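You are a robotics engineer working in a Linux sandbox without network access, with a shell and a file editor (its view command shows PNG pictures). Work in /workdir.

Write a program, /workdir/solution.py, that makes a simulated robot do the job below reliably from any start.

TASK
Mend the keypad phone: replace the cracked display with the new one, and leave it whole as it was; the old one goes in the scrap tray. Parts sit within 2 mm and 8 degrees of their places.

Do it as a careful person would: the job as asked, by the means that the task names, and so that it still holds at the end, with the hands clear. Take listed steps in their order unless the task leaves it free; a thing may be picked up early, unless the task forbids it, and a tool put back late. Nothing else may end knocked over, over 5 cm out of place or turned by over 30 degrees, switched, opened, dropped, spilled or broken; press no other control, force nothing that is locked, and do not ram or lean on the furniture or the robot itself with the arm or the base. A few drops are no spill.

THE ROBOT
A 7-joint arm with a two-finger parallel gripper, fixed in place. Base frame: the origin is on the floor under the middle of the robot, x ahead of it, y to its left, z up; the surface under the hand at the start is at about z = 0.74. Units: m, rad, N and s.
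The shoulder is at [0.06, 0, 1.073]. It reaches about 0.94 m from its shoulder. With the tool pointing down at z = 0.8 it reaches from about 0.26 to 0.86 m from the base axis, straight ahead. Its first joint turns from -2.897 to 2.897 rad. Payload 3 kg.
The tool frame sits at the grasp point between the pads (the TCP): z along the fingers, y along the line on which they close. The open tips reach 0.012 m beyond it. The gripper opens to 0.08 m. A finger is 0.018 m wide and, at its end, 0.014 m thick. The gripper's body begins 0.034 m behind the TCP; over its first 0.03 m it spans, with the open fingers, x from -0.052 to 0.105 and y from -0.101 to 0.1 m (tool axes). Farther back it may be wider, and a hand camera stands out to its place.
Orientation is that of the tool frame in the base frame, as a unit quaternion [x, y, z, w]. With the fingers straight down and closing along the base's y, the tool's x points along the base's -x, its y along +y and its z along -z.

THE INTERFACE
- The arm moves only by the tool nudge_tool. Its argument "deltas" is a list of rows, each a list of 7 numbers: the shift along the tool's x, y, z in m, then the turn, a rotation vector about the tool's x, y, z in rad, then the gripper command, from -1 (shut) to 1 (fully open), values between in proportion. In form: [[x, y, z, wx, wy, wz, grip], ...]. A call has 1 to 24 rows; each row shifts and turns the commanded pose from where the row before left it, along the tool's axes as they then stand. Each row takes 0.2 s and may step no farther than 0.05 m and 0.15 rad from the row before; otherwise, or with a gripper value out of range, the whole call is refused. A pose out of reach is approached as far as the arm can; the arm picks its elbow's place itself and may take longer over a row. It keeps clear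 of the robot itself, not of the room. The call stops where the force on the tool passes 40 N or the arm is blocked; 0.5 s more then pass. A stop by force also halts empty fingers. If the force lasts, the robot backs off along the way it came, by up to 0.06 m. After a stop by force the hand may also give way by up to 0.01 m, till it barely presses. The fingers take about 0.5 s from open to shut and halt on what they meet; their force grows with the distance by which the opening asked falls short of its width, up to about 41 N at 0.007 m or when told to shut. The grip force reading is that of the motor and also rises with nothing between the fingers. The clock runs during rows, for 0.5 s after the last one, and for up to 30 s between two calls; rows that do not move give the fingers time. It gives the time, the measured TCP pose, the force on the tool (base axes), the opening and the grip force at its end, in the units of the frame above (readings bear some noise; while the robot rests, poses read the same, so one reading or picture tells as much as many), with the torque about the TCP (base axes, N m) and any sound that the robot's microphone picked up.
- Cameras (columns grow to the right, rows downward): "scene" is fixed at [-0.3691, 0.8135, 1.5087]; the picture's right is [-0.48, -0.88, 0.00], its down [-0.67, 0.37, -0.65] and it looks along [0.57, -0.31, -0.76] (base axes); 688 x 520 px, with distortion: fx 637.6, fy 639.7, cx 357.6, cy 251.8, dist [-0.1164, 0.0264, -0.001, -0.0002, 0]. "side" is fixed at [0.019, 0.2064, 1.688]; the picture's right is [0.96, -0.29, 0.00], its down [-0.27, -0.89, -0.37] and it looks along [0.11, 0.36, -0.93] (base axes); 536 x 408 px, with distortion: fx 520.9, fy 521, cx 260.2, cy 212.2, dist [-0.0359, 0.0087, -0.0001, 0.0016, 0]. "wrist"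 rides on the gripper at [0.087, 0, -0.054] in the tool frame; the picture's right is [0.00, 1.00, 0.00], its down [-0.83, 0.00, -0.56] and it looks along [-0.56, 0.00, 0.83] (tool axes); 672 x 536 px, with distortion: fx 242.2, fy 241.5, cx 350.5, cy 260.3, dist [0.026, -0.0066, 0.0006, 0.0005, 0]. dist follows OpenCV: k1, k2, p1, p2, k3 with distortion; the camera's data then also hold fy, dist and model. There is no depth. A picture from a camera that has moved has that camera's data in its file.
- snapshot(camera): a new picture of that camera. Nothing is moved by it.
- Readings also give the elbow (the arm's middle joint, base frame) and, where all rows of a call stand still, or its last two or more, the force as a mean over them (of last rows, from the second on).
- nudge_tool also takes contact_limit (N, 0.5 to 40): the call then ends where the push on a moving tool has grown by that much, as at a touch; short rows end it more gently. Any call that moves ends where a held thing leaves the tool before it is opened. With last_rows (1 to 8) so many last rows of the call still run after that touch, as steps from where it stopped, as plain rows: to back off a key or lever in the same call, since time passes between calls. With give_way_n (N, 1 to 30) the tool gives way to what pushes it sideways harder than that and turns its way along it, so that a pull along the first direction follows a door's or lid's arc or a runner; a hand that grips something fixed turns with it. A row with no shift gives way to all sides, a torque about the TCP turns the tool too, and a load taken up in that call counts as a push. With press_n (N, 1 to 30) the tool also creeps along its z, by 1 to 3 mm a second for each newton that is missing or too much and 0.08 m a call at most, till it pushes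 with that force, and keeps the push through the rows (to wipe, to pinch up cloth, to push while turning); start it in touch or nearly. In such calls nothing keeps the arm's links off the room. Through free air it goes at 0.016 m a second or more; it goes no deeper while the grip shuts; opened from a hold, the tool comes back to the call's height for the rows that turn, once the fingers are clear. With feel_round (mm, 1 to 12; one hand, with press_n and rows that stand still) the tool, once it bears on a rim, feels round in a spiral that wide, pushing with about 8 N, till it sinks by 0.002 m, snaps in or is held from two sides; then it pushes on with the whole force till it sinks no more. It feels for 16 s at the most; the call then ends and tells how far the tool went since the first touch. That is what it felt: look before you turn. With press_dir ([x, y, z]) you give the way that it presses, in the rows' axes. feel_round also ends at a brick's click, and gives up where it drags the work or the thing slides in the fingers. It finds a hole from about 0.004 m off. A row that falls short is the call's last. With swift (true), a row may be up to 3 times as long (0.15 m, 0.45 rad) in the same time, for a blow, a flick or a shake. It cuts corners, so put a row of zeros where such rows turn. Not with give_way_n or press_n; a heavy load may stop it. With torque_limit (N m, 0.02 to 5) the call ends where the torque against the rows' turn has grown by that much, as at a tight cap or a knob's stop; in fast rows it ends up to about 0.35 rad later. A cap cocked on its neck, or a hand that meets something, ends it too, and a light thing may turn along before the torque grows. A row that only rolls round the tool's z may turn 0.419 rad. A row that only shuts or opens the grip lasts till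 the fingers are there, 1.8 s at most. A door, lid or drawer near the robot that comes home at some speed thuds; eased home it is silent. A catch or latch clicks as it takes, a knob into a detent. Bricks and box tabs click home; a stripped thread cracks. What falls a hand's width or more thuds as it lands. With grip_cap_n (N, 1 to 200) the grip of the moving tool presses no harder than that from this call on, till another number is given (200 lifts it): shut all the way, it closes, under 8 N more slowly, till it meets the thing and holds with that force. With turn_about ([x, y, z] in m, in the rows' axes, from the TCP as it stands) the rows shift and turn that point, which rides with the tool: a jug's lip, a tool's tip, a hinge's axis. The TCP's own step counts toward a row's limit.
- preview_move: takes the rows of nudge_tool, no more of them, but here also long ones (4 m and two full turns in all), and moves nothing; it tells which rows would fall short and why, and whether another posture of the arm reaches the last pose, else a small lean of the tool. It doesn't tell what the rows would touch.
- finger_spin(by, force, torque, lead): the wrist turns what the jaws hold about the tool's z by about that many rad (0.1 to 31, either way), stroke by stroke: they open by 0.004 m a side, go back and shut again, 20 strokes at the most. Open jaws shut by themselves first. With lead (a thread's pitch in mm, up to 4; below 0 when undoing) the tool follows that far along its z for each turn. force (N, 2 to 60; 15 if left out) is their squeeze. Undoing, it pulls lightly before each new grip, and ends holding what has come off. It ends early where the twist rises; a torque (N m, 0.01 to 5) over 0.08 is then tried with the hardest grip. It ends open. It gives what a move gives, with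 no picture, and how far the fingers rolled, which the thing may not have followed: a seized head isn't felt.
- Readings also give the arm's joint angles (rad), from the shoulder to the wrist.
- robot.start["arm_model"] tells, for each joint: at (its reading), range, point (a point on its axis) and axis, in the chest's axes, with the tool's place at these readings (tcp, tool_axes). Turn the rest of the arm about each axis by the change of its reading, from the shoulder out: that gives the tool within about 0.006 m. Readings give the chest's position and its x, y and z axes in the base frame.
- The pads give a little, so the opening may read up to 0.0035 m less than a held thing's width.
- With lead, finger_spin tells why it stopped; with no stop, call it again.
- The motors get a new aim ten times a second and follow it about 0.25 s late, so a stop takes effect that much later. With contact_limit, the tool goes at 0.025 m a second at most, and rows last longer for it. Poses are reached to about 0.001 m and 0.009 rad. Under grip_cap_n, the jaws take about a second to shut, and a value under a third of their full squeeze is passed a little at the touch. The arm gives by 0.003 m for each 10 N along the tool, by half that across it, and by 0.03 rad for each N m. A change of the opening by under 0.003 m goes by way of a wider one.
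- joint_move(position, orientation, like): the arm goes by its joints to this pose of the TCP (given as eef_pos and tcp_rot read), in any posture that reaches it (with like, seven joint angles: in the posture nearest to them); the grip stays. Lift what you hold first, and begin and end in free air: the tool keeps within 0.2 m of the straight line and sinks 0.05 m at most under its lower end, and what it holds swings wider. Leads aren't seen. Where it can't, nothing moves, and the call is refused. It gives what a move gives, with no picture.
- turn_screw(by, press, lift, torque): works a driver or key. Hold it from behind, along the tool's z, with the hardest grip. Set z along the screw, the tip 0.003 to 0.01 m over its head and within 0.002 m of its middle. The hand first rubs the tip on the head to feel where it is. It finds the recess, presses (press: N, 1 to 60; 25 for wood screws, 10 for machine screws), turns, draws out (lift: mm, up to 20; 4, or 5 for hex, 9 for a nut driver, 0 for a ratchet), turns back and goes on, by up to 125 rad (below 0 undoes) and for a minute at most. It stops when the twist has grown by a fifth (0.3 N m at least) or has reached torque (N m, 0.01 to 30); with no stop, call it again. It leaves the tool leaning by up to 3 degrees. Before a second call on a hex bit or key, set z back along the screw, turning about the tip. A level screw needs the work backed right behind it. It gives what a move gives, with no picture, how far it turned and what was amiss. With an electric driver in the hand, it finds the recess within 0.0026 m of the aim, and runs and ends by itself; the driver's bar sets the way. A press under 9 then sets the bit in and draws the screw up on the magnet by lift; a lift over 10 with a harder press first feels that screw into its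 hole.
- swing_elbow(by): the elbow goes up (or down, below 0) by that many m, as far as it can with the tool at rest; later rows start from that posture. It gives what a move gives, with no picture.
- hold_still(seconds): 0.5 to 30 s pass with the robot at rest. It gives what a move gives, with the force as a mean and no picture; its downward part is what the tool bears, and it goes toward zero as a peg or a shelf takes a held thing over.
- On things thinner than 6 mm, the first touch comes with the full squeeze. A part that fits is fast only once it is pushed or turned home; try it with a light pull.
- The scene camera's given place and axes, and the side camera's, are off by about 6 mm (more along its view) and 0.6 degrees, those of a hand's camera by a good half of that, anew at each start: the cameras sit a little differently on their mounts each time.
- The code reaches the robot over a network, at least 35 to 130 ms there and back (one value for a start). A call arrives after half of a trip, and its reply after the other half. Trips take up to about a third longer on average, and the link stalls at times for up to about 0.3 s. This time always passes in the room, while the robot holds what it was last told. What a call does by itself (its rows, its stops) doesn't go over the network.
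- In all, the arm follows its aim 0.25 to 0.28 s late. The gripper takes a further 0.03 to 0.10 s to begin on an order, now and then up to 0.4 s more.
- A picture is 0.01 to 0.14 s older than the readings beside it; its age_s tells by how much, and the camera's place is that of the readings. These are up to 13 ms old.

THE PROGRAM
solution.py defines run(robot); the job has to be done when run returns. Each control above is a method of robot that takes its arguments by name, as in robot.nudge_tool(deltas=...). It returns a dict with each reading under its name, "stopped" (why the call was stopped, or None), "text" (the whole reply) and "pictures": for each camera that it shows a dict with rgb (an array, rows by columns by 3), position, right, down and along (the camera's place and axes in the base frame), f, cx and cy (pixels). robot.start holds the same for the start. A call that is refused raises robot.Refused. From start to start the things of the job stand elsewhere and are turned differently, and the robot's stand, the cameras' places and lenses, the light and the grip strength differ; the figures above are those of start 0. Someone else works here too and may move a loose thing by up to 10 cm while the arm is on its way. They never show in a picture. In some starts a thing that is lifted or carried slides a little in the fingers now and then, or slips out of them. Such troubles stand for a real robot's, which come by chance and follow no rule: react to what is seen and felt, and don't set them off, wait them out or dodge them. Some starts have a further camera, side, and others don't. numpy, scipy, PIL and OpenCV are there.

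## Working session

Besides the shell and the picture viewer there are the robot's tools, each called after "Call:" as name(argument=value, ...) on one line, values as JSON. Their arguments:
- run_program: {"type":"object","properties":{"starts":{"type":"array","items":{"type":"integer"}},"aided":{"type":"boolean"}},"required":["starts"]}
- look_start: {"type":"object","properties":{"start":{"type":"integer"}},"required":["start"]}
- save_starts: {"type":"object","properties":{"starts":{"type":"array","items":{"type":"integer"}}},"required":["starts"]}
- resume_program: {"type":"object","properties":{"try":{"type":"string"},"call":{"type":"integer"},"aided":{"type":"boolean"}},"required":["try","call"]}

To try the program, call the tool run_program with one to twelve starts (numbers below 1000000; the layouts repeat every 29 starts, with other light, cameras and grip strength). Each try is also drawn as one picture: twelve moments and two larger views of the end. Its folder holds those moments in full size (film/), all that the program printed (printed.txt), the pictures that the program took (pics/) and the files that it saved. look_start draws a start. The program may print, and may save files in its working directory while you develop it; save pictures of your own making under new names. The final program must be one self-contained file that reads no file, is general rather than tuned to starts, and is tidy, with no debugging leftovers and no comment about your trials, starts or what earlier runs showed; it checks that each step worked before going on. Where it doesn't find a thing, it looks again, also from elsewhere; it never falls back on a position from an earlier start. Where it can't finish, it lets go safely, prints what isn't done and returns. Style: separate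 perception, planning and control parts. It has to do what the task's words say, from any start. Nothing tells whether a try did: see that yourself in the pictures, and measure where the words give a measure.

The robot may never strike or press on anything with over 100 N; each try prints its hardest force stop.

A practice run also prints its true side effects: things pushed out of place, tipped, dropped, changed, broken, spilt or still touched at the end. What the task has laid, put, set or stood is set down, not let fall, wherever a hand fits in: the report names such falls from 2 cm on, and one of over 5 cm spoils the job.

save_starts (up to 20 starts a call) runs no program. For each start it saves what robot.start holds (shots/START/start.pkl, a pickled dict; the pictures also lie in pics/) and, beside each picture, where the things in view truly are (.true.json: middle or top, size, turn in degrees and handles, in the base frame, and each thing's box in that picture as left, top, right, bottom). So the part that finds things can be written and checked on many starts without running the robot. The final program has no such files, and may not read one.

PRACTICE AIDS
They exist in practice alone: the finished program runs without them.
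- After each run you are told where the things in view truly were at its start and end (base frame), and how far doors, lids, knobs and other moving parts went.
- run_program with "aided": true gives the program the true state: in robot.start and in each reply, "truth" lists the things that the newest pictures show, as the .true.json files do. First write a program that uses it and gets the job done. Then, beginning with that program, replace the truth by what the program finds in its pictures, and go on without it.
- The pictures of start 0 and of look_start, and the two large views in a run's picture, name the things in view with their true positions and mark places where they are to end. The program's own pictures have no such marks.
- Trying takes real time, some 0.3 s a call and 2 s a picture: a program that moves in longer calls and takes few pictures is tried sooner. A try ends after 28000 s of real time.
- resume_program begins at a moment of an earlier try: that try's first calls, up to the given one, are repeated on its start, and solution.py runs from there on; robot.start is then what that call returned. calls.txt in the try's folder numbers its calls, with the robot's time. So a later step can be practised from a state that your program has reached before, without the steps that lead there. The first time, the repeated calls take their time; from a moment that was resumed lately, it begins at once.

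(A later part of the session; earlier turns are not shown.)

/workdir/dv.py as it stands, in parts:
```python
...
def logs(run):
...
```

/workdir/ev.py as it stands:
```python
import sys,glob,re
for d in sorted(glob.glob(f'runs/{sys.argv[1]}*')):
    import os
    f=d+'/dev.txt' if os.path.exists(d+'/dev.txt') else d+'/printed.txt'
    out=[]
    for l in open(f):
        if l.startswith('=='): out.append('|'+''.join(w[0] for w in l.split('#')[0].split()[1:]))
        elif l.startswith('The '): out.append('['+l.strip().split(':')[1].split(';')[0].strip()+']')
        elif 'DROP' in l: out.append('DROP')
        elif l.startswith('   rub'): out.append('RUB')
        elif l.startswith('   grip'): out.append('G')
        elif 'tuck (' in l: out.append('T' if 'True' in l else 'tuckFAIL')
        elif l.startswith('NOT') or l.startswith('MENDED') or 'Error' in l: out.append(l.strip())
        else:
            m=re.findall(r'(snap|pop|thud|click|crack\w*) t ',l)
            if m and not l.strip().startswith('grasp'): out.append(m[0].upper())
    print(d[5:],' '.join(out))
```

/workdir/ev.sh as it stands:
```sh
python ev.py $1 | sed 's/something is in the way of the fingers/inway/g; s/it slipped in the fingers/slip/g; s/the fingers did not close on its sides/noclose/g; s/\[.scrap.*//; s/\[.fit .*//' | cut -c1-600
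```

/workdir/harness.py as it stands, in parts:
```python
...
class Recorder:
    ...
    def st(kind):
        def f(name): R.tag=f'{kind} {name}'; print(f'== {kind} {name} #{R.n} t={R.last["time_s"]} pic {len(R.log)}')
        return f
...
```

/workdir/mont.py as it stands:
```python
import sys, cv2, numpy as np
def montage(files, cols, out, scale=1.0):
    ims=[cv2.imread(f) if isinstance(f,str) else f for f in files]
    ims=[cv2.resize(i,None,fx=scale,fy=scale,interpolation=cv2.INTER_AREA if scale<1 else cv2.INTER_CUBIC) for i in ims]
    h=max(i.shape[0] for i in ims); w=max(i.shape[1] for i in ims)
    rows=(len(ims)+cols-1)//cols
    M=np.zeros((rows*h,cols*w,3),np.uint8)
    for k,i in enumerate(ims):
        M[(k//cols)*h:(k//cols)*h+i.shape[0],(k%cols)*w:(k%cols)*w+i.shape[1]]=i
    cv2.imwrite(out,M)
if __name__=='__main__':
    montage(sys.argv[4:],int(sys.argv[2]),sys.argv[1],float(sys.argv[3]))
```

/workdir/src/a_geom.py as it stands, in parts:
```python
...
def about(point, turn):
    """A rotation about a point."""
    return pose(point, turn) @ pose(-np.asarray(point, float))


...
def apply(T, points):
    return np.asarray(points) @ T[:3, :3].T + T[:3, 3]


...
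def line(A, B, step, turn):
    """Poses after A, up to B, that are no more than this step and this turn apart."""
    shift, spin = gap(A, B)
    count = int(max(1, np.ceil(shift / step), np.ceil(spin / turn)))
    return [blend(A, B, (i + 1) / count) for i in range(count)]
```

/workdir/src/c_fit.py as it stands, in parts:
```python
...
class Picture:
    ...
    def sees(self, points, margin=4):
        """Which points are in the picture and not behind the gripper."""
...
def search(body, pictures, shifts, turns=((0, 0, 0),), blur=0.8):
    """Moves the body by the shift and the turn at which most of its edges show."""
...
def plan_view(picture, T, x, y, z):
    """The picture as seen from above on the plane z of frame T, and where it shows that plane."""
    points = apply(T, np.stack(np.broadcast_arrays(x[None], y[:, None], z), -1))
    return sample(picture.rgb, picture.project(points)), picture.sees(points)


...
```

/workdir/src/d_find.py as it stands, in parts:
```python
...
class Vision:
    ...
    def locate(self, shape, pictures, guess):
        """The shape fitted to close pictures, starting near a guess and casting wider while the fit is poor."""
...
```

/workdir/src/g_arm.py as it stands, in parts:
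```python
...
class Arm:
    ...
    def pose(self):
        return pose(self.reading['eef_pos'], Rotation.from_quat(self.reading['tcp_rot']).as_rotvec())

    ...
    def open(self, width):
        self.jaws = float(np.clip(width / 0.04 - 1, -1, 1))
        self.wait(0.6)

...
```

View /workdir/v/drops2.png

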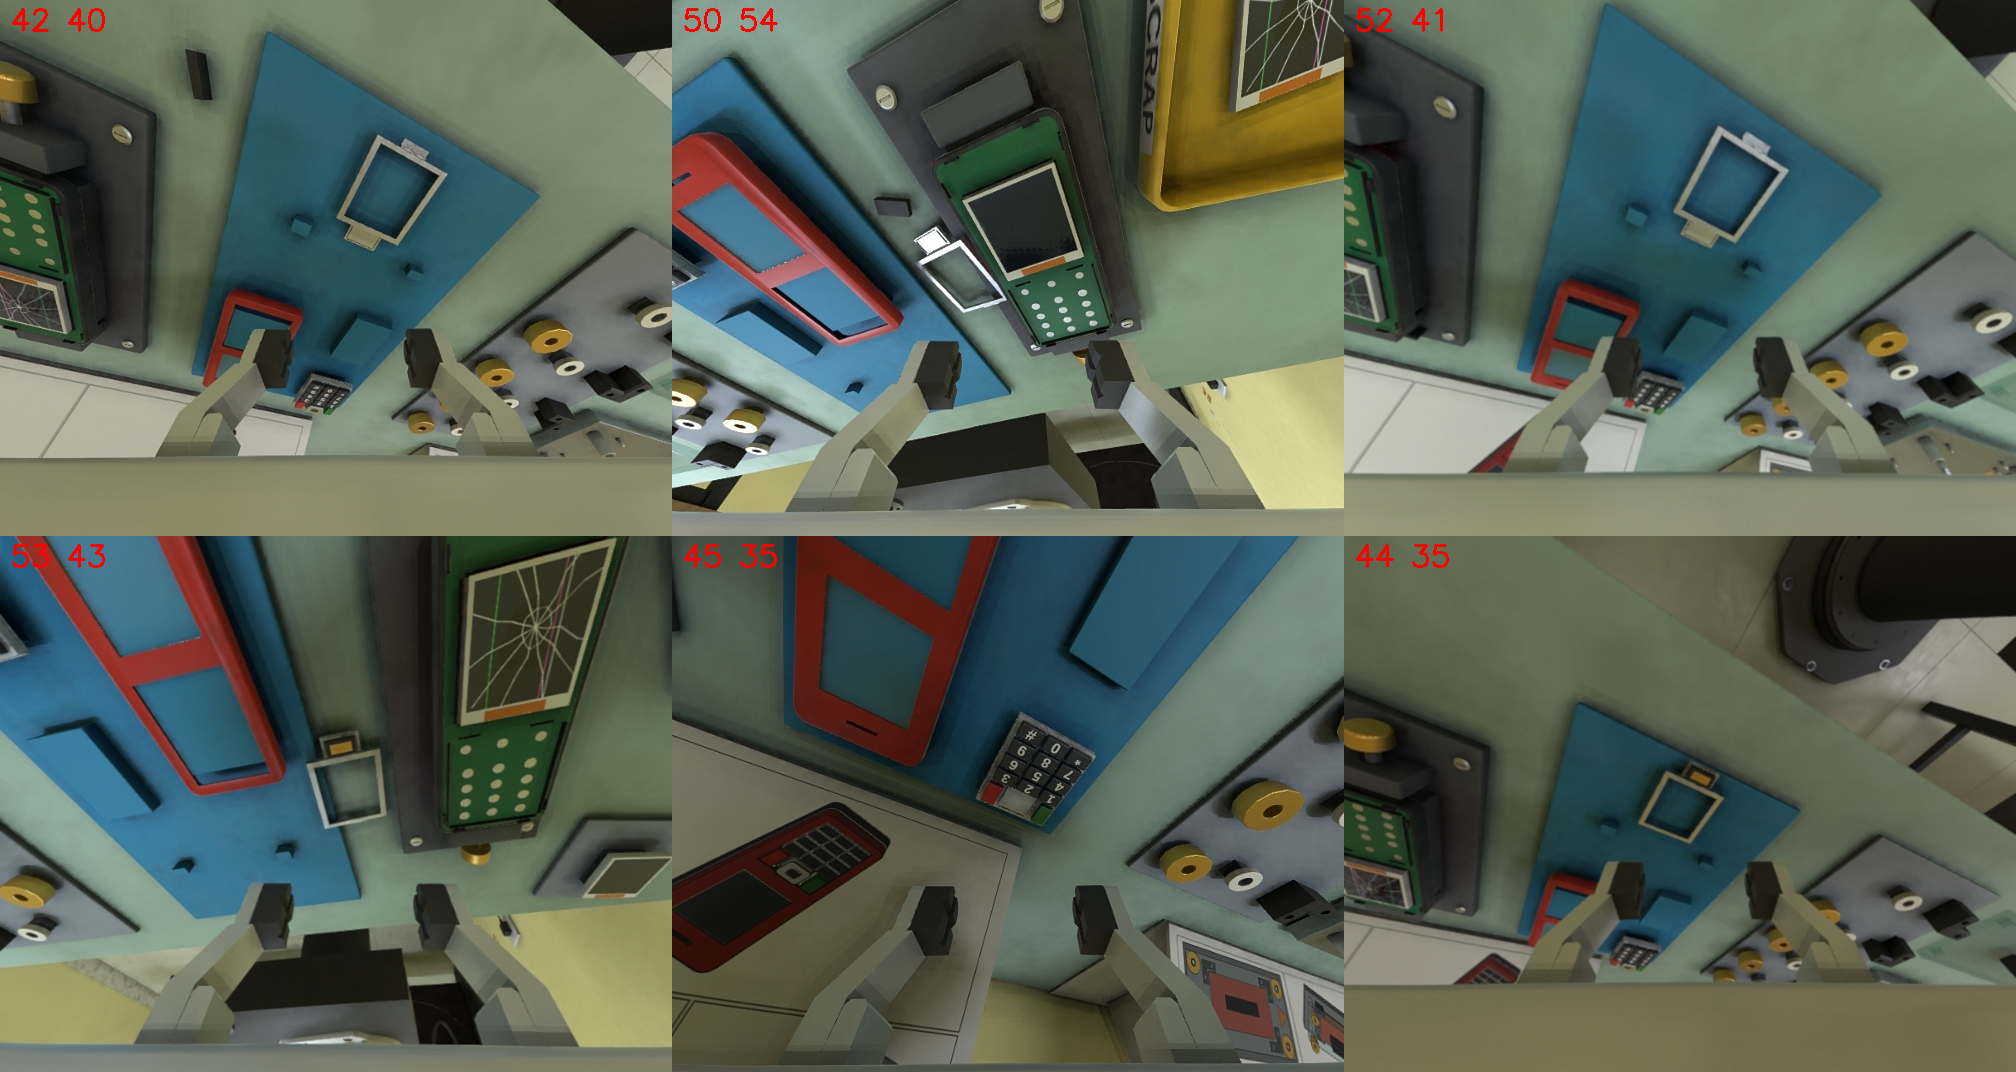

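```bash
cd /workdir && cat t26.py; for r in 02 03; do python t26.py $r 2>&1 | cut -c1-190; done | head -90
```

```text
import glob,re,os,sys
for d in sorted(glob.glob('runs/0[2-9]*')):
    if d.startswith('runs/026') or not os.path.exists(d+'/dev.txt') or not os.path.exists(d+'/moves.txt'): continue
    if len(sys.argv)>1 and not any(d.startswith('runs/'+a) for a in sys.argv[1:]): continue
    L=open(d+'/dev.txt').readlines(); M={int(l.split()[0]):l.strip() for l in open(d+'/moves.txt')}
    for i,l in enumerate(L):
        if l.startswith('The ') and ('slipped' in l or 'too high' in l or 'not show' in l):
            n=int(re.search(r'#(\d+)',L[i+1]).group(1))
            print('##',d,l.strip())
            for k in range(n-2,n+1):
                if k in M: print('    ',re.sub(r'\[-?0?\.?\d[^\]]*,[^\]]*,[^\]]*,[^\]]*\]','',M[k])[:200])
            for x in L[i+1:i+12]:
                if 'locate' in x: print('    ',x.strip()[:200]); break
## runs/023_start4 The keypad: it slipped out of the fingers; trying again.
     233 install keypad 2 d [0.1 0.1 3.1]  [568.7 421.3 791.7]  [0.6, -0.7, -0.2] 0.0388
     234 install keypad 2 d [-0.4 -0.3 -0.5]  [568.8 421.3 791.8]  [1.3, 0.6, 0.1] 0.0388
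     235 install keypad 15 d [ 0.5 -0.3  8.4] {'contact_limit': 1.5} [569.  422.2 789.3]  [-0.6, 0.1, -0.3] 0.0352 stopped in row 7: the force on the tool changed by as much a
     locate keypad vs guess [ 2.21 -0.21  0.2   0.19  0.78  0.26] m 0.16 s 1.00 [377.51 525.92 761.34]
## runs/025_start1 The cover: it slipped in the fingers; trying again.
     48 set_aside cover 7 d [-40.2 120.3   0.1]  [ 490.4 -299.1  798.7]  [-0.2, 0.0, -0.5] 0.0489
     49 set_aside cover 16 d [ 0.1 -0.4 29.5] {'contact_limit': 2} [ 490.6 -299.   773.1]  [0.3, 1.0, 0.7] 0.0002 stopped in row 15: the held thing left the tool; the command
     locate cover vs guess [-1.62 -0.39 -6.33  0.25 -0.13  0.09] m 0.94 s 1.00 [ 489.92 -296.9   760.56  -89.97    0.28]
## runs/027_start20 The old display: it slipped in the fingers; trying again.
     137 scrap old display 3 d [19.1  0.   1.3]  [616.  593.  784.4]  [0.26, -0.02, 0.08] 0.0353
     139 scrap old display 12 d [-2.6 -0.6 20.4] {'contact_limit': 2} [615.4 594.  768. ]  [0.7, -0.1, -0.2] 0.0114 stopped in row 10: the held thing left the tool; the command
     locate tray [626.64 605.89 738.57   0.06   0.31 179.81] m 0.82
## runs/028_start118 The old display: it slipped in the fingers; trying again.
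     133 scrap old display 11 d [ -33.6 -155.    13.7]  [424.6 605.4 780.3]  [0.53, -0.06, 0.15] 0.035
     135 scrap old display 11 d [-0.  -0.3 19.7] {'contact_limit': 2} [425.6 606.  768.7]  [0.6, 0.1, 0.2] 0.0186 stopped in row 8: the held thing left the tool; the commande
     locate tray [424.99 606.02 739.08  -1.87  -0.55   0.04] m 0.83
## runs/028_start118 The new display: it slipped in the fingers; trying again.
     164 install new display 5 d [ 0.  0. -4.]  [457.4 486.9 777.6]  [0.09, 0.42, 0.07] 0.0352
     166 install new display 13 d [-73.2 191.1 -21.7]  [362.5 530.1 790.2]  [0.2, 0.6, -1.0] 0.0205 stopped in row 8: the held thing left the tool; the commande
     locate display vs guess [ 3.74 -3.05 -0.13 11.31  9.14 -0.03] m 0.16 s 1.00 [367.74 525.19 773.99  -3.12  14.55] crack 6.5
## runs/028_start124 The keypad: it sits too high in the fingers to be seated; trying again.
     238 install keypad 14 d [ 101.1 -195.2  -21.3]  [519.6 474.1 797.7]  [0.64, -0.13, -0.11] 0.0392
     239 install keypad 3 d [ 0.4 -0.6  4.5] {'contact_limit': 3} [520.1 473.1 793.6]  [-0.7, -1.0, -0.6] 0.0392
     locate keypad vs guess [-0.19  0.98 -0.99 -0.13 -0.18 -0.28] m 0.93 s 1.00 [325.14 577.12 761.47  -0.39   0.22]
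## runs/028_start124 The keypad: it sits too high in the fingers to be seated; trying again.
     265 install keypad 14 d [ 103.4 -196.6  -19.7]  [519.7 472.7 799.4]  [0.38, -0.09, -0.16] 0.0389
     266 install keypad 3 d [ 0.5 -0.4  5.8] {'contact_limit': 3} [520.1 471.8 793.7]  [0.1, 0.3, -0.3] 0.0389
     locate keypad vs guess [ 0.29  1.76 -1.27 -0.08 -0.13 -0.69] m 0.93 s 1.00 [324.67 577.27 761.5   -0.78   0.15]
## runs/035_start29 The new display: it slipped in the fingers; trying again.
     164 install new display 5 d [-0. -0. -4.]  [196.3 467.6 776.1]  [0.24, 0.05, -0.11] 0.0351
     166 install new display 8 d [-40.5  14.1 -22.2]  [177.  506.4 799.6]  [-0.01, 0.0, 0.0] 0.0001
     locate display vs guess [-2.54  2.17  3.16 22.43 -1.07  0.76] m 0.22 s 1.00 [174.21 506.87 776.99   6.61  22.46] crack 2.0
## runs/035_start32 The cover: it slipped in the fingers; trying again.
     51 set_aside cover 5 d [ 0.  0. -4.]  [469.7 499.8 793.8]  [-0.04, -0.03, -0.06] 0.0496
     53 set_aside cover 9 d [-20.2  59.9  -5.8]  [409.1 519.1 798.1]  [-0.28, -0.01, 0.05] 0.0
     locate cover vs guess [-4.9  -5.13 -1.3  -7.5  17.29  0.6 ] m 0.16 s 1.00 [406.33 514.58 775.7    0.79  18.84]
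## runs/035_start33 The cover: it slipped in the fingers; trying again.
     47 set_aside cover 4 d [ 0.  0. -4.]  [570.2 449.3 792.5]  [-0.17, 0.16, -0.2] 0.0493
     49 set_aside cover 10 d [-26.6  80.2  -1.2]  [489.1 475.4 794.7]  [-0.01, 0.0, -0.09] 0.0
     locate cover vs guess [ 4.07 -4.84  3.49  2.05 -9.61  0.38] m 0.16 s 0.98 [491.88 470.98 780.69   0.11   9.83]
## runs/035_start35 The cover: it slipped in the fingers; trying again.
     63 set_aside cover 4 d [ 0.  0. -4.]  [570.3 450.1 792.4]  [0.06, -0.2, -0.09] 0.0497
     65 set_aside cover 8 d [-13.6  40.1  -5.5]  [530.2 463.6 798.5]  [-0.15, -0.09, 0.19] 0.0067
     locate cover vs guess [  6.33  -5.34  -2.67   2.51 -20.29  -1.78] m 0.14 s 0.99 [533.56 456.66 774.36  -1.61  20.44]
## runs/035_start36 The old display: it slipped in the fingers; trying again.
     129 scrap old display 4 d [ 0. -0. -4.]  [519.5 470.7 794.2]  [-0.11, 0.13, 0.24] 0.0352
     131 scrap old display 10 d [-16.4 -85.2   5.5]  [604.5 486.5 788.6]  [0.11, 0.03, -0.03] 0.0001
     locate tray [675.46 505.9  738.31  -0.6   -0.25  -0.11] m 0.94
## runs/035_start36 The cover: it slipped in the fingers; trying again.
     314 install cover 5 d [-0.  0. -4.]  [398.9 490.  776.6]  [-0.22, 0.13, 0.02] 0.0499
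     316 install cover 11 d [  34.3 -100.7  -22.3]  [499.  455.9 798. ]  [0.06, -0.04, 0.02] 0.0001
     locate cover vs guess [ 3.96 -1.46 -0.58  0.23 -0.17 -0.01] m 0.15 s 0.98 [502.74 454.49 777.03  -0.12   0.29]
## runs/035_start38 The cover: it slipped in the fingers; trying again.
     51 set_aside cover 5 d [ 0.  0. -4.]  [520.1 549.8 793.7]  [-0.29, -0.04, 0.08] 0.0501
     53 set_aside cover 11 d [-33.9  99.9  10.1]  [420.2 583.7 783.8]  [-0.13, 0.17, -0.14] 0.0
     locate cover vs guess [ 4.08 -5.65 -4.23 -1.69  0.48  0.63] m 0.17 s 0.99 [424.22 578.01 773.28   0.39   1.76]
## runs/035_start40 The new display: it slipped in the fingers; trying again.
     172 install new display 5 d [-0.  0. -4.]  [633.9 432.8 777.2]  [-0.3, 0.42, -0.22] 0.0349
     174 install new display 9 d [-58.5  10.4 -20.9]  [595.6 478.2 799.6]  [-0.17, 0.16, 0.0] 0.0005
     locate display vs guess [  2.8    1.54  -1.78 -20.07  -3.35  -1.42] m 0.19 s 1.00 [596.65 482.38 772.11  20.41  20.34] crack 0.6
## runs/035_start40 The frame: it slipped in the fingers; trying again.
     253 install frame 5 d [-0. -0. -4.]  [364.2 440.3 768.7]  [0.06, -0.15, 0.13] 0.0384
     255 install frame 9 d [-39.5 -46.6 -17. ]  [412.2 478.9 787.3]  [0.06, 0.05, 0.03] 0.0003
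     locate frame vs guess [ -2.62  -3.58  -4.11  -8.94 -20.09  -3.11] m 0.24 s 1.00 [407.61 473.88 770.65  -3.02  21.98]
## runs/035_start40 The keypad: it slipped in the fingers; trying again.
     502 install keypad 3 d [-0.7 -0.7  4.9] {'contact_limit': 3} [520.2 522.2 795.1]  [-0.2, -0.6, -0.5] 0.039
     504 install keypad 3 d [0.3 0.8 3.5] {'contact_limit': 4} [520.3 521.3 791.8]  [0.3, -0.2, -0.7] 0.0352
     locate keypad vs guess [ 0.23 -0.06 -3.43  0.17 -0.22 -0.06] m 0.97 s 1.00 [326.28 625.44 761.35  -0.09   0.28]
## runs/035_start40 The keypad: it slipped in the fingers; trying again.
     531 install keypad 5 d [ 0.  0. -4.]  [326.1 625.8 778.2]  [-0.11, 0.03, -0.2] 0.0391
     533 install keypad 15 d [ 104.8 -194.2  -22. ]  [521.1 521.2 799.8]  [0.15, -0.24, -0.22] 0.0354
     locate keypad vs guess [ 0.14  0.19 -3.35  0.33 -0.42 -0.19] m 0.98 s 1.00 [324.62 625.14 761.21   0.07   0.53]
## runs/035_start40 The cover: it slipped in the fingers; trying again.
     599 install cover 5 d [ 0. -0. -4.]  [399.8 590.2 777.5]  [0.28, -0.05, -0.47] 0.0495
     601 install cover 12 d [  39.6 -120.8  -20.9]  [520.4 551.4 798.4]  [0.26, -0.13, 0.03] 0.0
     locate cover vs phone [-5.49 -1.27 -4.26 -0.4   0.1   3.37] m 0.19 s 0.99
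## runs/035_start41 The cover: it slipped in the fingers; trying again.
     44 set_aside cover 4 d [ 0.  0. -4.]  [470.5 549.7 792.9]  [0.01, -0.05, -0.04] 0.0498
     46 set_aside cover 11 d [-33.9 100.2  10. ]  [371.  583.5 783.1]  [-0.08, 0.08, 0.07] 0.0
     locate cover vs guess [ 1.76 -4.01  2.39  0.98 21.2   0.2 ] m 0.15 s 0.97 [375.41 579.32 778.61   0.04  21.22]
## runs/035_start46 The keypad: it slipped in the fingers; trying again.
     76 set_aside keypad 14 d [-104.4  195.2   12.7]  [275.2 626.9 782.2]  [-0.42, 0.13, -0.01] 0.0392
     77 set_aside keypad 7 d [ 0.4  0.3 11. ] {'contact_limit': 2} [274.7 626.  771.8]  [0.9, 0.8, 0.9] 0.0354
     locate keypad vs guess [ 0.16 -0.67 -3.34  0.07 -0.16 -0.2 ] m 0.98 s 1.00 [274.64 624.17 761.21  -0.45   0.18]
## runs/035_start46 The old display: it slipped in the fingers; trying again.
     136 scrap old display 5 d [-0.  0. -4.]  [470.2 570.8 793.9]  [0.07, 0.09, -0.3] 0.0352
     138 scrap old display 24 d [104.9 -35.6   8.8]  [495.6 569.7 800.1]  [0.0, 0.0, 0.2] 0.0153 stopped in row 7: the held thing left the tool; the commande
     locate tray [626.46 605.83 738.43   0.21   0.3  179.85] m 0.82
## runs/035_start48 The frame: it slipped in the fingers; trying again.
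```

```bash
cd /workdir && cp -r src old/src_ctx7 && ls runs/*/log.pkl | wc -l && du -sh runs && grep -n "locate speaker" runs/037_start42/dev.txt | head -4 | cut -c1-170; grep -n "locate speaker" runs/037_start50/dev.txt | sed -n '3,9p' | cut -c1-170; grep -A12 "recover old display" runs/037_start47/dev.txt | cut -c1-220; grep -A12 "recover old display" runs/037_start49/dev.txt | cut -c1-220; nproc; free -g | head -2
```

```text
101
5.2G	runs
61:   locate speaker vs guess [ -4.24   2.7   -2.84 -21.2   -0.81  -0.  ] m 0.82 s 1.00 [360.67 421.7  747.85  -0.05  22.18] 
63:   locate speaker vs guess [  4.2    2.63  -2.7  -16.88   2.45  -0.37] m 0.86 s 1.00 [369.35 421.32 748.08  -0.45  18.03] 
66:   locate speaker vs guess [ 0.26  0.18 -0.41  1.42 -1.54 -1.81] m 0.88 s 1.00 [369.47 421.25 747.66  -2.05  16.49] 
72:   locate speaker vs guess [-0.07  0.03 -0.03  0.5  -0.31  0.64] m 0.86 s 1.00 [369.38 421.24 747.63  -1.37  15.98] 
88:   locate speaker vs guess [ -4.74  -7.02  -1.97 -18.8    3.15   1.66] m 0.73 s 1.00 [211.09 564.4  746.38   9.94  26.93] 
90:   locate speaker vs guess [  4.19   2.46  -2.61 -19.36   1.55  -0.2 ] m 0.84 s 1.00 [217.97 575.41 747.01   8.06  27.96] 
93:   locate speaker vs guess [ 5.13  4.73 -2.28 -0.39  1.3   2.96] m 0.59 s 1.00 [258.14 589.74 774.07   2.88   1.36] 
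96:   locate speaker vs guess [  0.07  -1.2    0.13 -19.65  -0.09  -1.02] m 0.84 s 1.00 [258.12 552.4  773.77 178.39   9.54] 
98:   locate speaker vs guess [-1.74  2.56  3.09  0.1  -0.96  0.08] m 0.80 s 1.00 [259.71 558.48 764.22   0.53   6.53] 
100:   locate speaker vs guess [-4.22  5.56  2.11  0.06 -0.01 12.46] m 0.29 s 1.00 [ 270.41  553.05  750.86 -166.79   17.84] 
103:   locate speaker vs guess [ 0.53 -2.77  0.83 13.67 27.   -2.54] m 0.62 s 1.00 [  88.27  605.32  758.18 -174.13   24.65] 
== recover old display #142 t=243.5 pic 30
== scrap old display #147 t=249.7 pic 30
   locate tray [525.26 606.04 738.59  -0.59   0.83 179.79] m 0.81
   locate display vs guess [  4.84  -2.66  -3.14   0.07 -19.98  -0.1 ] m 0.25 s 1.00 [483.47 592.04 770.56  -0.12  19.98] crack 4.4
      truth cracked display ([0.455, 0.592, 0.753], 0.0, 38, [0.74, 0.765])
   candidates display []
   candidates display [(0.9, [454, 474, 757], 7, 0), (0.65, [178, 615, 763], -92, 5), (0.57, [181, 601, 774], -94, 4), (0.54, [204, 595, 778], -90, 2)]
   locate display vs guess [-4.02 -5.9  -3.81  1.11 -3.73  1.96] m 0.46 s 1.00 [172.3  620.05 758.95 -90.6    2.91] crack 38.3
      truth cracked display ([0.455, 0.592, 0.753], 0.0, 38, [0.74, 0.765])
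   candidates display [(0.51, [174, 620, 759], 91, 7), (0.48, [176, 634, 751], -178, 4)]
   locate display vs guess [-1.02  4.51  3.89  4.23  9.7  -1.27] m 0.50 s 1.00 [ 175.96  629.97  754.28 -179.86   11.28] crack 22.4
      truth cracked display ([0.455, 0.592, 0.753], 0.0, 38, [0.74, 0.765])
   locate display vs guess [-0.29 -1.43  0.47  0.71  2.16 -1.11] m 0.44 s 1.00 [175.71 619.96 759.45  89.91   7.  ] crack 40.1
== recover old display #168 t=313.2 pic 38
== scrap old display #173 t=319.4 pic 38
   locate tray [626.48 606.03 738.52  -0.16   0.04  -0.18] m 0.81
   locate display vs guess [  0.75  -5.1   -3.53  -7.81 -21.01   2.64] m 0.15 s 1.00 [504.13 564.79 770.4   39.83  22.41] crack 3.5
      truth cracked display ([0.528, 0.562, 0.746], -180.0, 166, [0.74, 0.752])
   candidates display [(0.45, [468, 573, 771], 1, 3)]
   locate display vs phone [-1.26  1.3  -1.79  1.99 -0.84  0.07] m 0.44 s 1.00  crack 0.9
      truth cracked display ([0.528, 0.562, 0.746], -180.0, 166, [0.74, 0.752])
   candidates display [(0.86, [610, 418, 757], 6, 2), (0.64, [281, 611, 767], -89, 4), (0.62, [282, 598, 777], -93, 3), (0.58, [615, 420, 749], 5, 2)]
   locate display vs guess [ -4.06  -7.6   -1.17 -17.86   2.33   1.77] m 0.33 s 1.00 [274.39 615.09 766.24 -86.81  20.22] crack 13.3
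      truth cracked display ([0.528, 0.562, 0.746], -180.0, 166, [0.74, 0.752])
   candidates display []
   locate display vs guess [-2.01  0.96  0.39 -2.8  -0.03  2.74] m 0.23 s 1.00 [283.36 600.41 777.09 -89.99   1.8 ] crack 3.8
2
               total        used        free      shared  buff/cache   available
Mem:               3           0           3           0           0           3
```

```bash
cd /workdir && cat > t31.py <<'E'
from dv import *
def face(pictures,T,x0,x1,y0,y1,z):
    x,y=np.arange(x0,x1,0.3)*MM,np.arange(y0,y1,0.3)*MM
    return [plan_view(p,T,x,y,z*MM) for p in pictures]
def share(rgb,hue): return np.median(rgb@np.float32(hue)/(rgb.sum(-1)+30))
def pairs(P,tag):
    idx=[i for i,p in enumerate(P) if p.tag==tag and p.tool is not None]
    return idx
for d in sorted(glob.glob('runs/0[23]*')):
    run=d[5:]
    if run<'027' or not os.path.exists(d+'/state.pkl'): continue
    try: V,P,st=logs(run)
    except Exception as e: continue
    ph=st['phone']
    if ph is None: continue
    out=run
    i=pairs(P,'install frame')
    if i:
        pp=[P[k] for k in i[-2:]]
        b=V.locate('frame',pp,ph); r=V.locate('frame',pp,b.pose@about(PARTS['frame'].middle,(0,0,np.pi)))
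        out+=' | win '+' '.join('%.2f'%share(rgb[seen],GREEN) for rgb,seen in face(pp,ph,-13,13,9,38,4.2) if seen.mean()>.5)+' fr %.2f %.2f'%(b.match,r.match)
        pp=[P[k] for k in i[:2]]; g=st['rest']@PARTS['frame'].aside
        b=V.locate('frame',pp,g); r=V.locate('frame',pp,b.pose@about(PARTS['frame'].middle,(0,0,np.pi)))
        out+=' aside %.2f %.2f'%(b.match,r.match)
        s=V.locate('speaker',pp,b.pose); out+=' spk %.2f '%s.match+' '.join('%.2f'%share(rgb[seen],YELLOW) for rgb,seen in face(pp,s.pose,-4.5,4.5,48,51,6.4) if seen.mean()>.5)
    i=pairs(P,'install_rider speaker')
    if i:
        pp=[P[k] for k in i[-2:]]
        s=V.locate('speaker',pp,ph); out+=' | home %.2f '%s.match+' '.join('%.2f'%share(rgb[seen],YELLOW) for rgb,seen in face(pp,s.pose,-4.5,4.5,48,51,6.4) if seen.mean()>.5)
    i=pairs(P,'scrap old display')
    if i and len(i)>5:
        pp=[p for p in [P[k] for k in i] if p.sees(apply(ph,[(0,.02,0)])).all()][-2:]
        out+=' | empty '+' '.join('%.2f'%share(rgb[seen],GREEN) for rgb,seen in face(pp,ph,-13,13,9,38,4.2) if seen.mean()>.5)
    print(out,flush=True)
E
timeout 570 python t31.py
```

```text
027_start16 | win 0.06 0.07 fr 0.92 0.90 aside 1.00 0.94 spk 1.00 0.55 0.55 | home 1.00 0.54 0.54 | empty 0.39
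027_start18 | win 0.05 0.07 fr 0.99 0.95 aside 1.00 0.90 spk 1.00 0.58 0.59 | home 1.00 0.58 0.57 | empty 0.03 0.34
027_start20 | win 0.05 0.06 fr 0.91 0.87 aside 1.00 0.83 spk 1.00 0.58 0.56 | home 1.00 0.58 0.57 | empty 0.40
027_start21 | win 0.05 0.07 fr 0.96 0.94 aside 1.00 0.95 spk 1.00 0.55 0.57 | home 1.00 0.56 0.55 | empty 0.38 0.35
028_start109 | win 0.07 0.07 fr 0.96 0.90 aside 1.00 0.93 spk 1.00 0.56 0.57 | home 1.00 0.56 0.56 | empty 0.04 0.31
028_start111 | win 0.05 0.07 fr 0.99 0.92 aside 1.00 0.94 spk 1.00 0.50 0.51 | home 1.00 0.52 0.50 | empty 0.37 0.34
028_start113 | win 0.09 0.09 fr 0.95 0.92 aside 1.00 0.92 spk 1.00 0.55 0.55 | home 1.00 0.55 0.55 | empty 0.06 0.33
028_start114 | win 0.08 0.08 fr 0.90 0.86 aside 1.00 0.85 spk 1.00 0.55 0.56 | home 1.00 0.55 0.54 | empty 0.40 0.34
028_start117 | win 0.06 0.07 fr 0.95 0.89 aside 1.00 0.83 spk 1.00 0.55 0.56 | home 1.00 0.56 0.55 | empty 0.05 0.33
028_start118 | win 0.04 0.05 fr 0.91 0.88 aside 1.00 0.88 spk 1.00 0.56 0.55 | home 1.00 0.56 0.55 | empty 0.26
028_start119 | win 0.07 0.07 fr 0.98 0.93 aside 1.00 0.93 spk 1.00 0.52 0.53 | home 1.00 0.52 0.52 | empty 0.38 0.33
028_start120 | win 0.07 0.07 fr 0.90 0.85 aside 0.92 0.79 spk 1.00 0.52 0.52 | home 1.00 0.52 0.52 | empty 0.23 0.39
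028_start122 | win 0.07 0.07 fr 0.95 0.92 aside 1.00 0.94 spk 1.00 0.56 0.56 | home 1.00 0.54 0.55 | empty 0.04 0.40
028_start123 | win 0.06 0.06 fr 0.95 0.92 aside 1.00 0.94 spk 1.00 0.56 0.57 | home 1.00 0.56 0.55 | empty 0.03 0.31
028_start124 | win 0.06 0.08 fr 0.96 0.89 aside 0.99 0.88 spk 1.00 0.56 0.56 | home 1.00 0.56 0.55 | empty 0.03 0.39
031_start147
031_start175
031_start184
031_start198
031_start204
035_start29 | win 0.05 0.06 fr 0.96 0.83 aside 1.00 0.82 spk 1.00 0.54 0.56 | home 0.98 0.57 0.56 | empty 0.39 0.35
035_start32
035_start33
035_start35
035_start36 | win 0.06 0.07 fr 0.80 0.89 aside 1.00 0.93 spk 1.00 0.58 0.58 | home 1.00 0.57 0.57 | empty 0.38 0.33
035_start38
035_start40 | win 0.40 0.40 fr 0.99 0.89 aside 1.00 0.89 spk 1.00 0.55 0.56 | home 1.00 0.55 0.55 | empty 0.42 0.03
035_start41
035_start46 | win 0.06 0.07 fr 0.88 0.85 aside 1.00 0.90 spk 1.00 0.55 0.55 | home 1.00 0.56 0.55 | empty 0.41
035_start48
036_start29
036_start30
036_start33
036_start38
036_start39
036_start41
036_start43
036_start54
037_start31 | win 0.06 0.07 fr 0.95 0.80 aside 1.00 0.83 spk 1.00 0.54 0.54 | home 1.00 0.55 0.53 | empty 0.38 0.31
037_start37 | win 0.07 0.08 fr 0.89 0.79 aside 1.00 0.90 spk 1.00 0.50 0.50 | home 1.00 0.51 0.49 | empty 0.04 0.39
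037_start42
037_start44 | win 0.39 0.37 fr 1.00 0.89 aside 0.88 0.98 spk 0.77 0.19 0.18 | home 1.00 0.57 0.56 | empty 0.03 0.33
037_start45
037_start47 | empty 0.31
037_start49 | empty 0.30
037_start50 | win 0.05 0.07 fr 0.92 0.91 aside 1.00 0.94 spk 1.00 0.54 0.55 | home 0.82 0.12 | empty 0.37 0.34
037_start51 | win 0.07 0.07 fr 0.98 0.90 aside 1.00 0.90 spk 1.00 0.55 0.56 | home 1.00 0.57 0.56 | empty 0.03 0.28
037_start52
037_start53
037_start55 | win 0.07 0.07 fr 0.95 0.85 aside 1.00 0.85 spk 1.00 0.54 0.55 | home 1.00 0.55 0.55 | empty 0.38 0.31
```

```bash
cd /workdir && sh ev.sh 035_start40; grep -n -A28 "== install new display" runs/035_start40/dev.txt | grep -v slide | cut -c1-200 | sed -n '1,75p'
```

```text
035_start40 |sc POP |sc |sk |sk |sf POP |sf |sod |sod |ind DROP [slip] |rnd |ind G |ind |ind |if DROP [slip] |rf |if |ss |ss |if |if [it does not go into its seat] |rf |if |if SNAP |if |is |is RUB |ik [slip] |rk |ik [slip] |rk |ik |ik |ir |mf |ic DROP [slip] |rc |ic G [inway] |rc |ic G [inway] |rc |ic G [inway] |rc |ic G [inway] |rc |ic G [inway] |rc |sc G [inway] |rc |sc G [inway] |rc |sc G [inway] |rc |sc G [inway] |rc |sc G [inway] |rc |sc G [inway] |rc |sc G [inway] |rc |sc G [inway] |rc |sc G [inway] |rc |sc G [inway] |rc NOT DONE Stuck('the cover cannot be brought to its place') 
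53:== install new display #154 t=273.3 pic 34
54-   locate display vs guess [ 0.   -0.01  0.7  -0.45 -0.52 -0.02] m 0.96 s 1.00 [633.77 433.15 757.41  33.23   0.17] crack 1.6
55-      truth new display ([0.634, 0.433, 0.755], 33.0, 0, [0.753, 0.757])
56-   grasp #170 miss [ 0.56 -0.36  0.25 -0.05 -0.1  -0.08] [634.3 433.  766.9] F [0.09, 0.07, 0.01] op 0.0349 16.7   t 300.7
57-   held display vs prior [-0.08 -0.05  0.01 -0.03  0.16 -0.17] m 0.90 op 0.0349 room 0.33
58-   DROP install new display #174 [ 75.24 -70.61  15.71]
59-The new display: it slipped in the fingers; trying again.
60-== recover new display #174 t=308.5 pic 37
61:== install new display #179 t=314.4 pic 37
62-   locate display vs guess [  2.8    1.54  -1.78 -20.07  -3.35  -1.42] m 0.19 s 1.00 [596.65 482.38 772.11  20.41  20.34] crack 0.6
63-      truth new display ([0.606, 0.47, 0.746], 22.0, 10, [0.74, 0.752])
64-   candidates display [(0.96, [605, 470, 748], 22, 10)]
65-   locate display vs guess [ 0.03 -0.03  0.18 -0.01 -0.   -0.04] m 0.92 s 1.00 [605.49 469.77 748.32  21.89  10.16] crack 0.8
66-      truth new display ([0.606, 0.47, 0.746], 22.0, 10, [0.74, 0.752])
67-   grip 0.036000000000000004 part [613.71 449.46 747.95  -9.7   -3.24  21.83] tool [605.45 469.26 758.11   0.25  -1.3   22.  ]
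68-   grasp #198 miss [ 1.58 -0.29 -0.78 -0.18  0.06 -0.01] [606.3 467.9 758.9] F [-0.02, -0.07, 0.06] op 0.0353 17.0   t 350.9
69-   lay [324.27 528.07 752.93   0.06  -0.22  -0.26] miss [ 0.13  0.62 -0.02  0.26 -0.06  0.19] #205
70:== install new display #205 t=365.4 pic 41
71-   locate display vs guess [ 0.09 -0.32 -0.17  0.19 -0.1  -0.16] m 0.99 s 1.00 [324.45 549.23 756.89  -0.42   0.21] crack 1.8
72-      truth new display ([0.324, 0.549, 0.755], 0.0, 0, [0.753, 0.757])
73-   grasp #218 miss [ 0.29 -0.17  0.35 -0.   -0.16  0.04] [324.6 548.8 766.8] F [-0.03, 0.15, 0.17] op 0.0349 17.4   t 386.2
74-   held display vs prior [-0.08 -0.09  0.03 -0.2   0.11 -0.28] m 0.97 op 0.0349 room 0.21
75-   held display vs prior [ 0.02  0.01  0.04  0.15 -0.15 -0.03] m 0.84 op 0.0349 room 0.22
79-   tuck 1 True #230
80:== install new display #233 t=412.4 pic 45
81-   locate display vs phone [ 0.1   0.09  0.21 -0.02  0.01  0.2 ] m 0.96 s 1.00  crack 1.8
82-      truth new display ([0.521, 0.571, 0.772], 0.0, 0, [0.77, 0.774])
83-== install frame #237 t=417.7 pic 47
84-   locate frame vs guess [-0.02 -0.15 -0.1   0.1   0.06  0.02] m 1.00 s 1.00 [365.06 437.04 749.62   0.09   0.84] 
85-      truth display frame ([0.365, 0.443, 0.748], 0.0, 0, [0.745, 0.75])
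86-   locate speaker vs guess [ 0.04  0.18  0.39  1.35 -0.09  0.12] m 1.00 s 1.00 [365.06 466.82 751.14   0.21   0.55] 
87-      truth ear speaker ([0.365, 0.467, 0.749], 0.0, 0, [0.747, 0.751])
88-   grasp #251 miss [-0.15 -0.04  0.15  0.16 -0.   -0.  ] [365.1 439.4 758.7] F [-0.06, 0.02, -0.01] op 0.0384 17.9   t 441.0
89-   held frame vs prior [-0.13  0.13 -0.02 -0.12  0.1  -0.04] m 0.87 op 0.0384 room 1.37
90-   DROP install frame #255 [-108.11  -70.58    3.58]
91-The frame: it slipped in the fingers; trying again.
92-== recover frame #255 t=449.1 pic 50
93-== install frame #260 t=455.0 pic 50
94-   locate frame vs guess [ -2.62  -3.58  -4.11  -8.94 -20.09  -3.11] m 0.24 s 1.00 [407.61 473.88 770.65  -3.02  21.98] 
95-      truth display frame ([0.397, 0.47, 0.748], 0.0, 0, [0.745, 0.75])
96-   candidates frame [(0.82, [397, 468, 750], -180, 1), (0.56, [397, 462, 760], 180, 4), (0.49, [395, 461, 746], 0, 5), (0.49, [402, 456, 772], 91, 7)]
97-   locate frame vs guess [-0.42 -0.54  0.31 -1.37  0.06 -0.16] m 0.84 s 1.00 [397.49 468.1  750.29 179.98   0.11] 
98-      truth display frame ([0.397, 0.47, 0.748], 0.0, 0, [0.745, 0.75])
99-   locate speaker vs guess [ -1.83  -6.98  -2.01 -18.9   -2.03  -1.27] m 0.66 s 1.00 [399.45 443.97 749.59 178.68  19.06] 
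100-      truth ear speaker ([0.397, 0.495, 0.749], 0.0, 0, [0.747, 0.751])
101-   locate speaker vs guess [ 1.47 -4.58 -5.13 -8.49 -3.06 -1.07] m 0.64 s 1.00 [396.23 442.35 746.65 178.9    9.09] 
102-      truth ear speaker ([0.397, 0.495, 0.749], 0.0, 0, [0.747, 0.751])
103-== set_aside speaker #272 t=481.2 pic 56
104-   locate speaker vs guess [-6.    2.99 -3.01 -0.    0.01 -0.01] m 0.34 s 1.00 [405.96 509.31 773.34   0.11   0.01] 
105-      truth ear speaker ([0.397, 0.495, 0.749], 0.0, 0, [0.747, 0.751])
106-   candidates speaker [(1.0, [397, 494, 751], 0, 2), (0.81, [346, 566, 782], -171, 11), (0.77, [393, 498, 743], 1, 6), (0.64, [380, 483, 751], 85, 20)]
107-   locate speaker vs guess [ 0.18 -0.03  0.14  0.27 -0.06 -0.01] m 1.00 s 1.00 [397.35 494.41 751.48  -0.15   2.23] 
108-      truth ear speaker ([0.397, 0.495, 0.749], 0.0, 0, [0.747, 0.751])
```

```bash
cd /workdir && cat > t32.py <<'E'
from dv import *
ims=[]
for run in ('035_start36','028_start114','037_start44'):
    V,P,st=logs(run); ph=st['phone']
    i=[k for k,p in enumerate(P) if p.tag=='install frame']
    row=[]
    for pp,g in (([P[k] for k in i[:2]],st['rest']@PARTS['frame'].aside),([P[k] for k in i[-2:]],ph)):
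        b=V.locate('frame',pp,g)
        for p in pp:
            x,y=np.arange(-24,24,0.125)*MM,np.arange(60,-10,-0.125)*MM
            rgb,seen=plan_view(p,b.pose,x,y,5.2*MM); im=np.ascontiguousarray(rgb[...,::-1].astype(np.uint8))
            for yy in (45,50,55): cv2.line(im,(0,int((60-yy)*8)),(20,int((60-yy)*8)),(0,0,255),1)
            for xx in (-10,0,10): cv2.line(im,(int((xx+24)*8),0),(int((xx+24)*8),20),(0,0,255),1)
            row.append(im)
    ims.append(np.hstack(row))
cv2.imwrite('v/frames.png',np.vstack(ims[:2]))
E
python t32.py
```

```text
(no output)
```

View /workdir/v/frames.png

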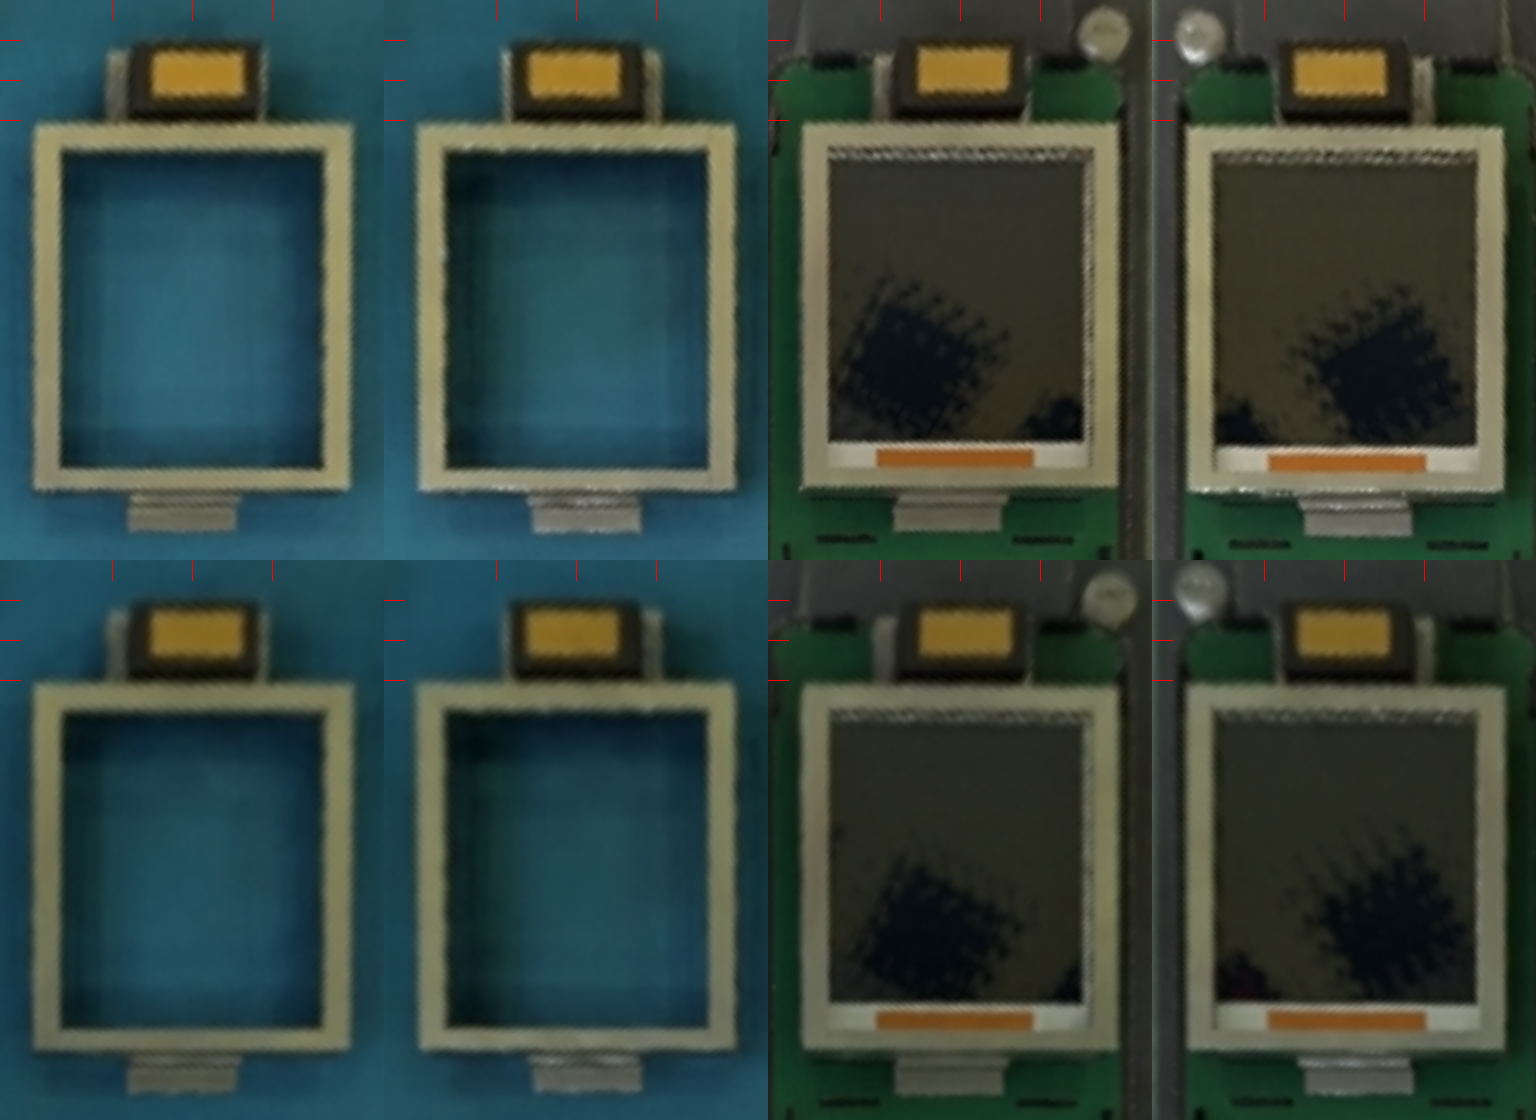

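```bash
cd /workdir && cat > t33.py <<'E'
import glob,re,os,collections
n=collections.Counter()
for d in sorted(glob.glob('runs/0[2-9]*')):
    if not os.path.exists(d+'/dev.txt'): continue
    tag=''
    for l in open(d+'/dev.txt'):
        if l.startswith('=='): tag=' '.join(l.split('#')[0].split()[1:])
        if l.startswith('   grasp'): n[tag.split(None,1)[1]]+=1
        m=re.search(r'held \w+ vs prior \[([^\]]*)\] m ([\d.]+)',l)
        if m:
            v=[float(x) for x in m.group(1).split()]
            if abs(v[2])>0.7 or abs(v[1])>2 or abs(v[3])>3: print(d[5:],tag,'held',v,m.group(2))
        m=re.search(r'^   lay .* miss \[([^\]]*)\]',l)
        if m and tag.startswith('set_aside') and tag.split()[1] in('cover','frame'):
            v=[float(x) for x in m.group(1).split()]
            if v[2]<-1.2 or v[2]>1.2: print(d[5:],tag,'lay',v)
print(n)
E
python t33.py
```

```text
023_start4 set_aside cover lay [0.11, -0.02, -5.7, -0.14, -0.03, 0.05]
025_start1 set_aside cover lay [0.49, 0.16, -2.65, -0.11, -0.01, 0.31]
025_start1 install_rider speaker held [-0.2, 2.09, 0.01, 0.05, -0.32, 0.1] 0.96
028_start124 install keypad held [-0.03, -1.36, 1.25, -0.48, -0.2, 0.38] 0.59
028_start124 install keypad held [-0.17, -1.46, 1.37, -0.48, 0.52, 0.87] 0.58
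036_start30 set_aside cover lay [0.13, 0.46, -5.11, -0.02, -0.13, 0.1]
036_start33 set_aside cover lay [-0.2, -0.26, -3.85, 0.12, -0.07, -0.04]
037_start31 install frame held [0.06, -0.59, -0.85, -4.76, -0.05, 0.1] 0.90
037_start42 set_aside frame lay [-0.24, -0.11, -1.92, 0.22, 0.14, -0.18]
037_start51 set_aside cover lay [0.08, -0.03, -3.59, -0.02, -0.27, 0.14]
Counter({'cover': 96, 'frame': 87, 'keypad': 85, 'new display': 41, 'old display': 38, 'speaker': 9, 'rocker': 2})
```

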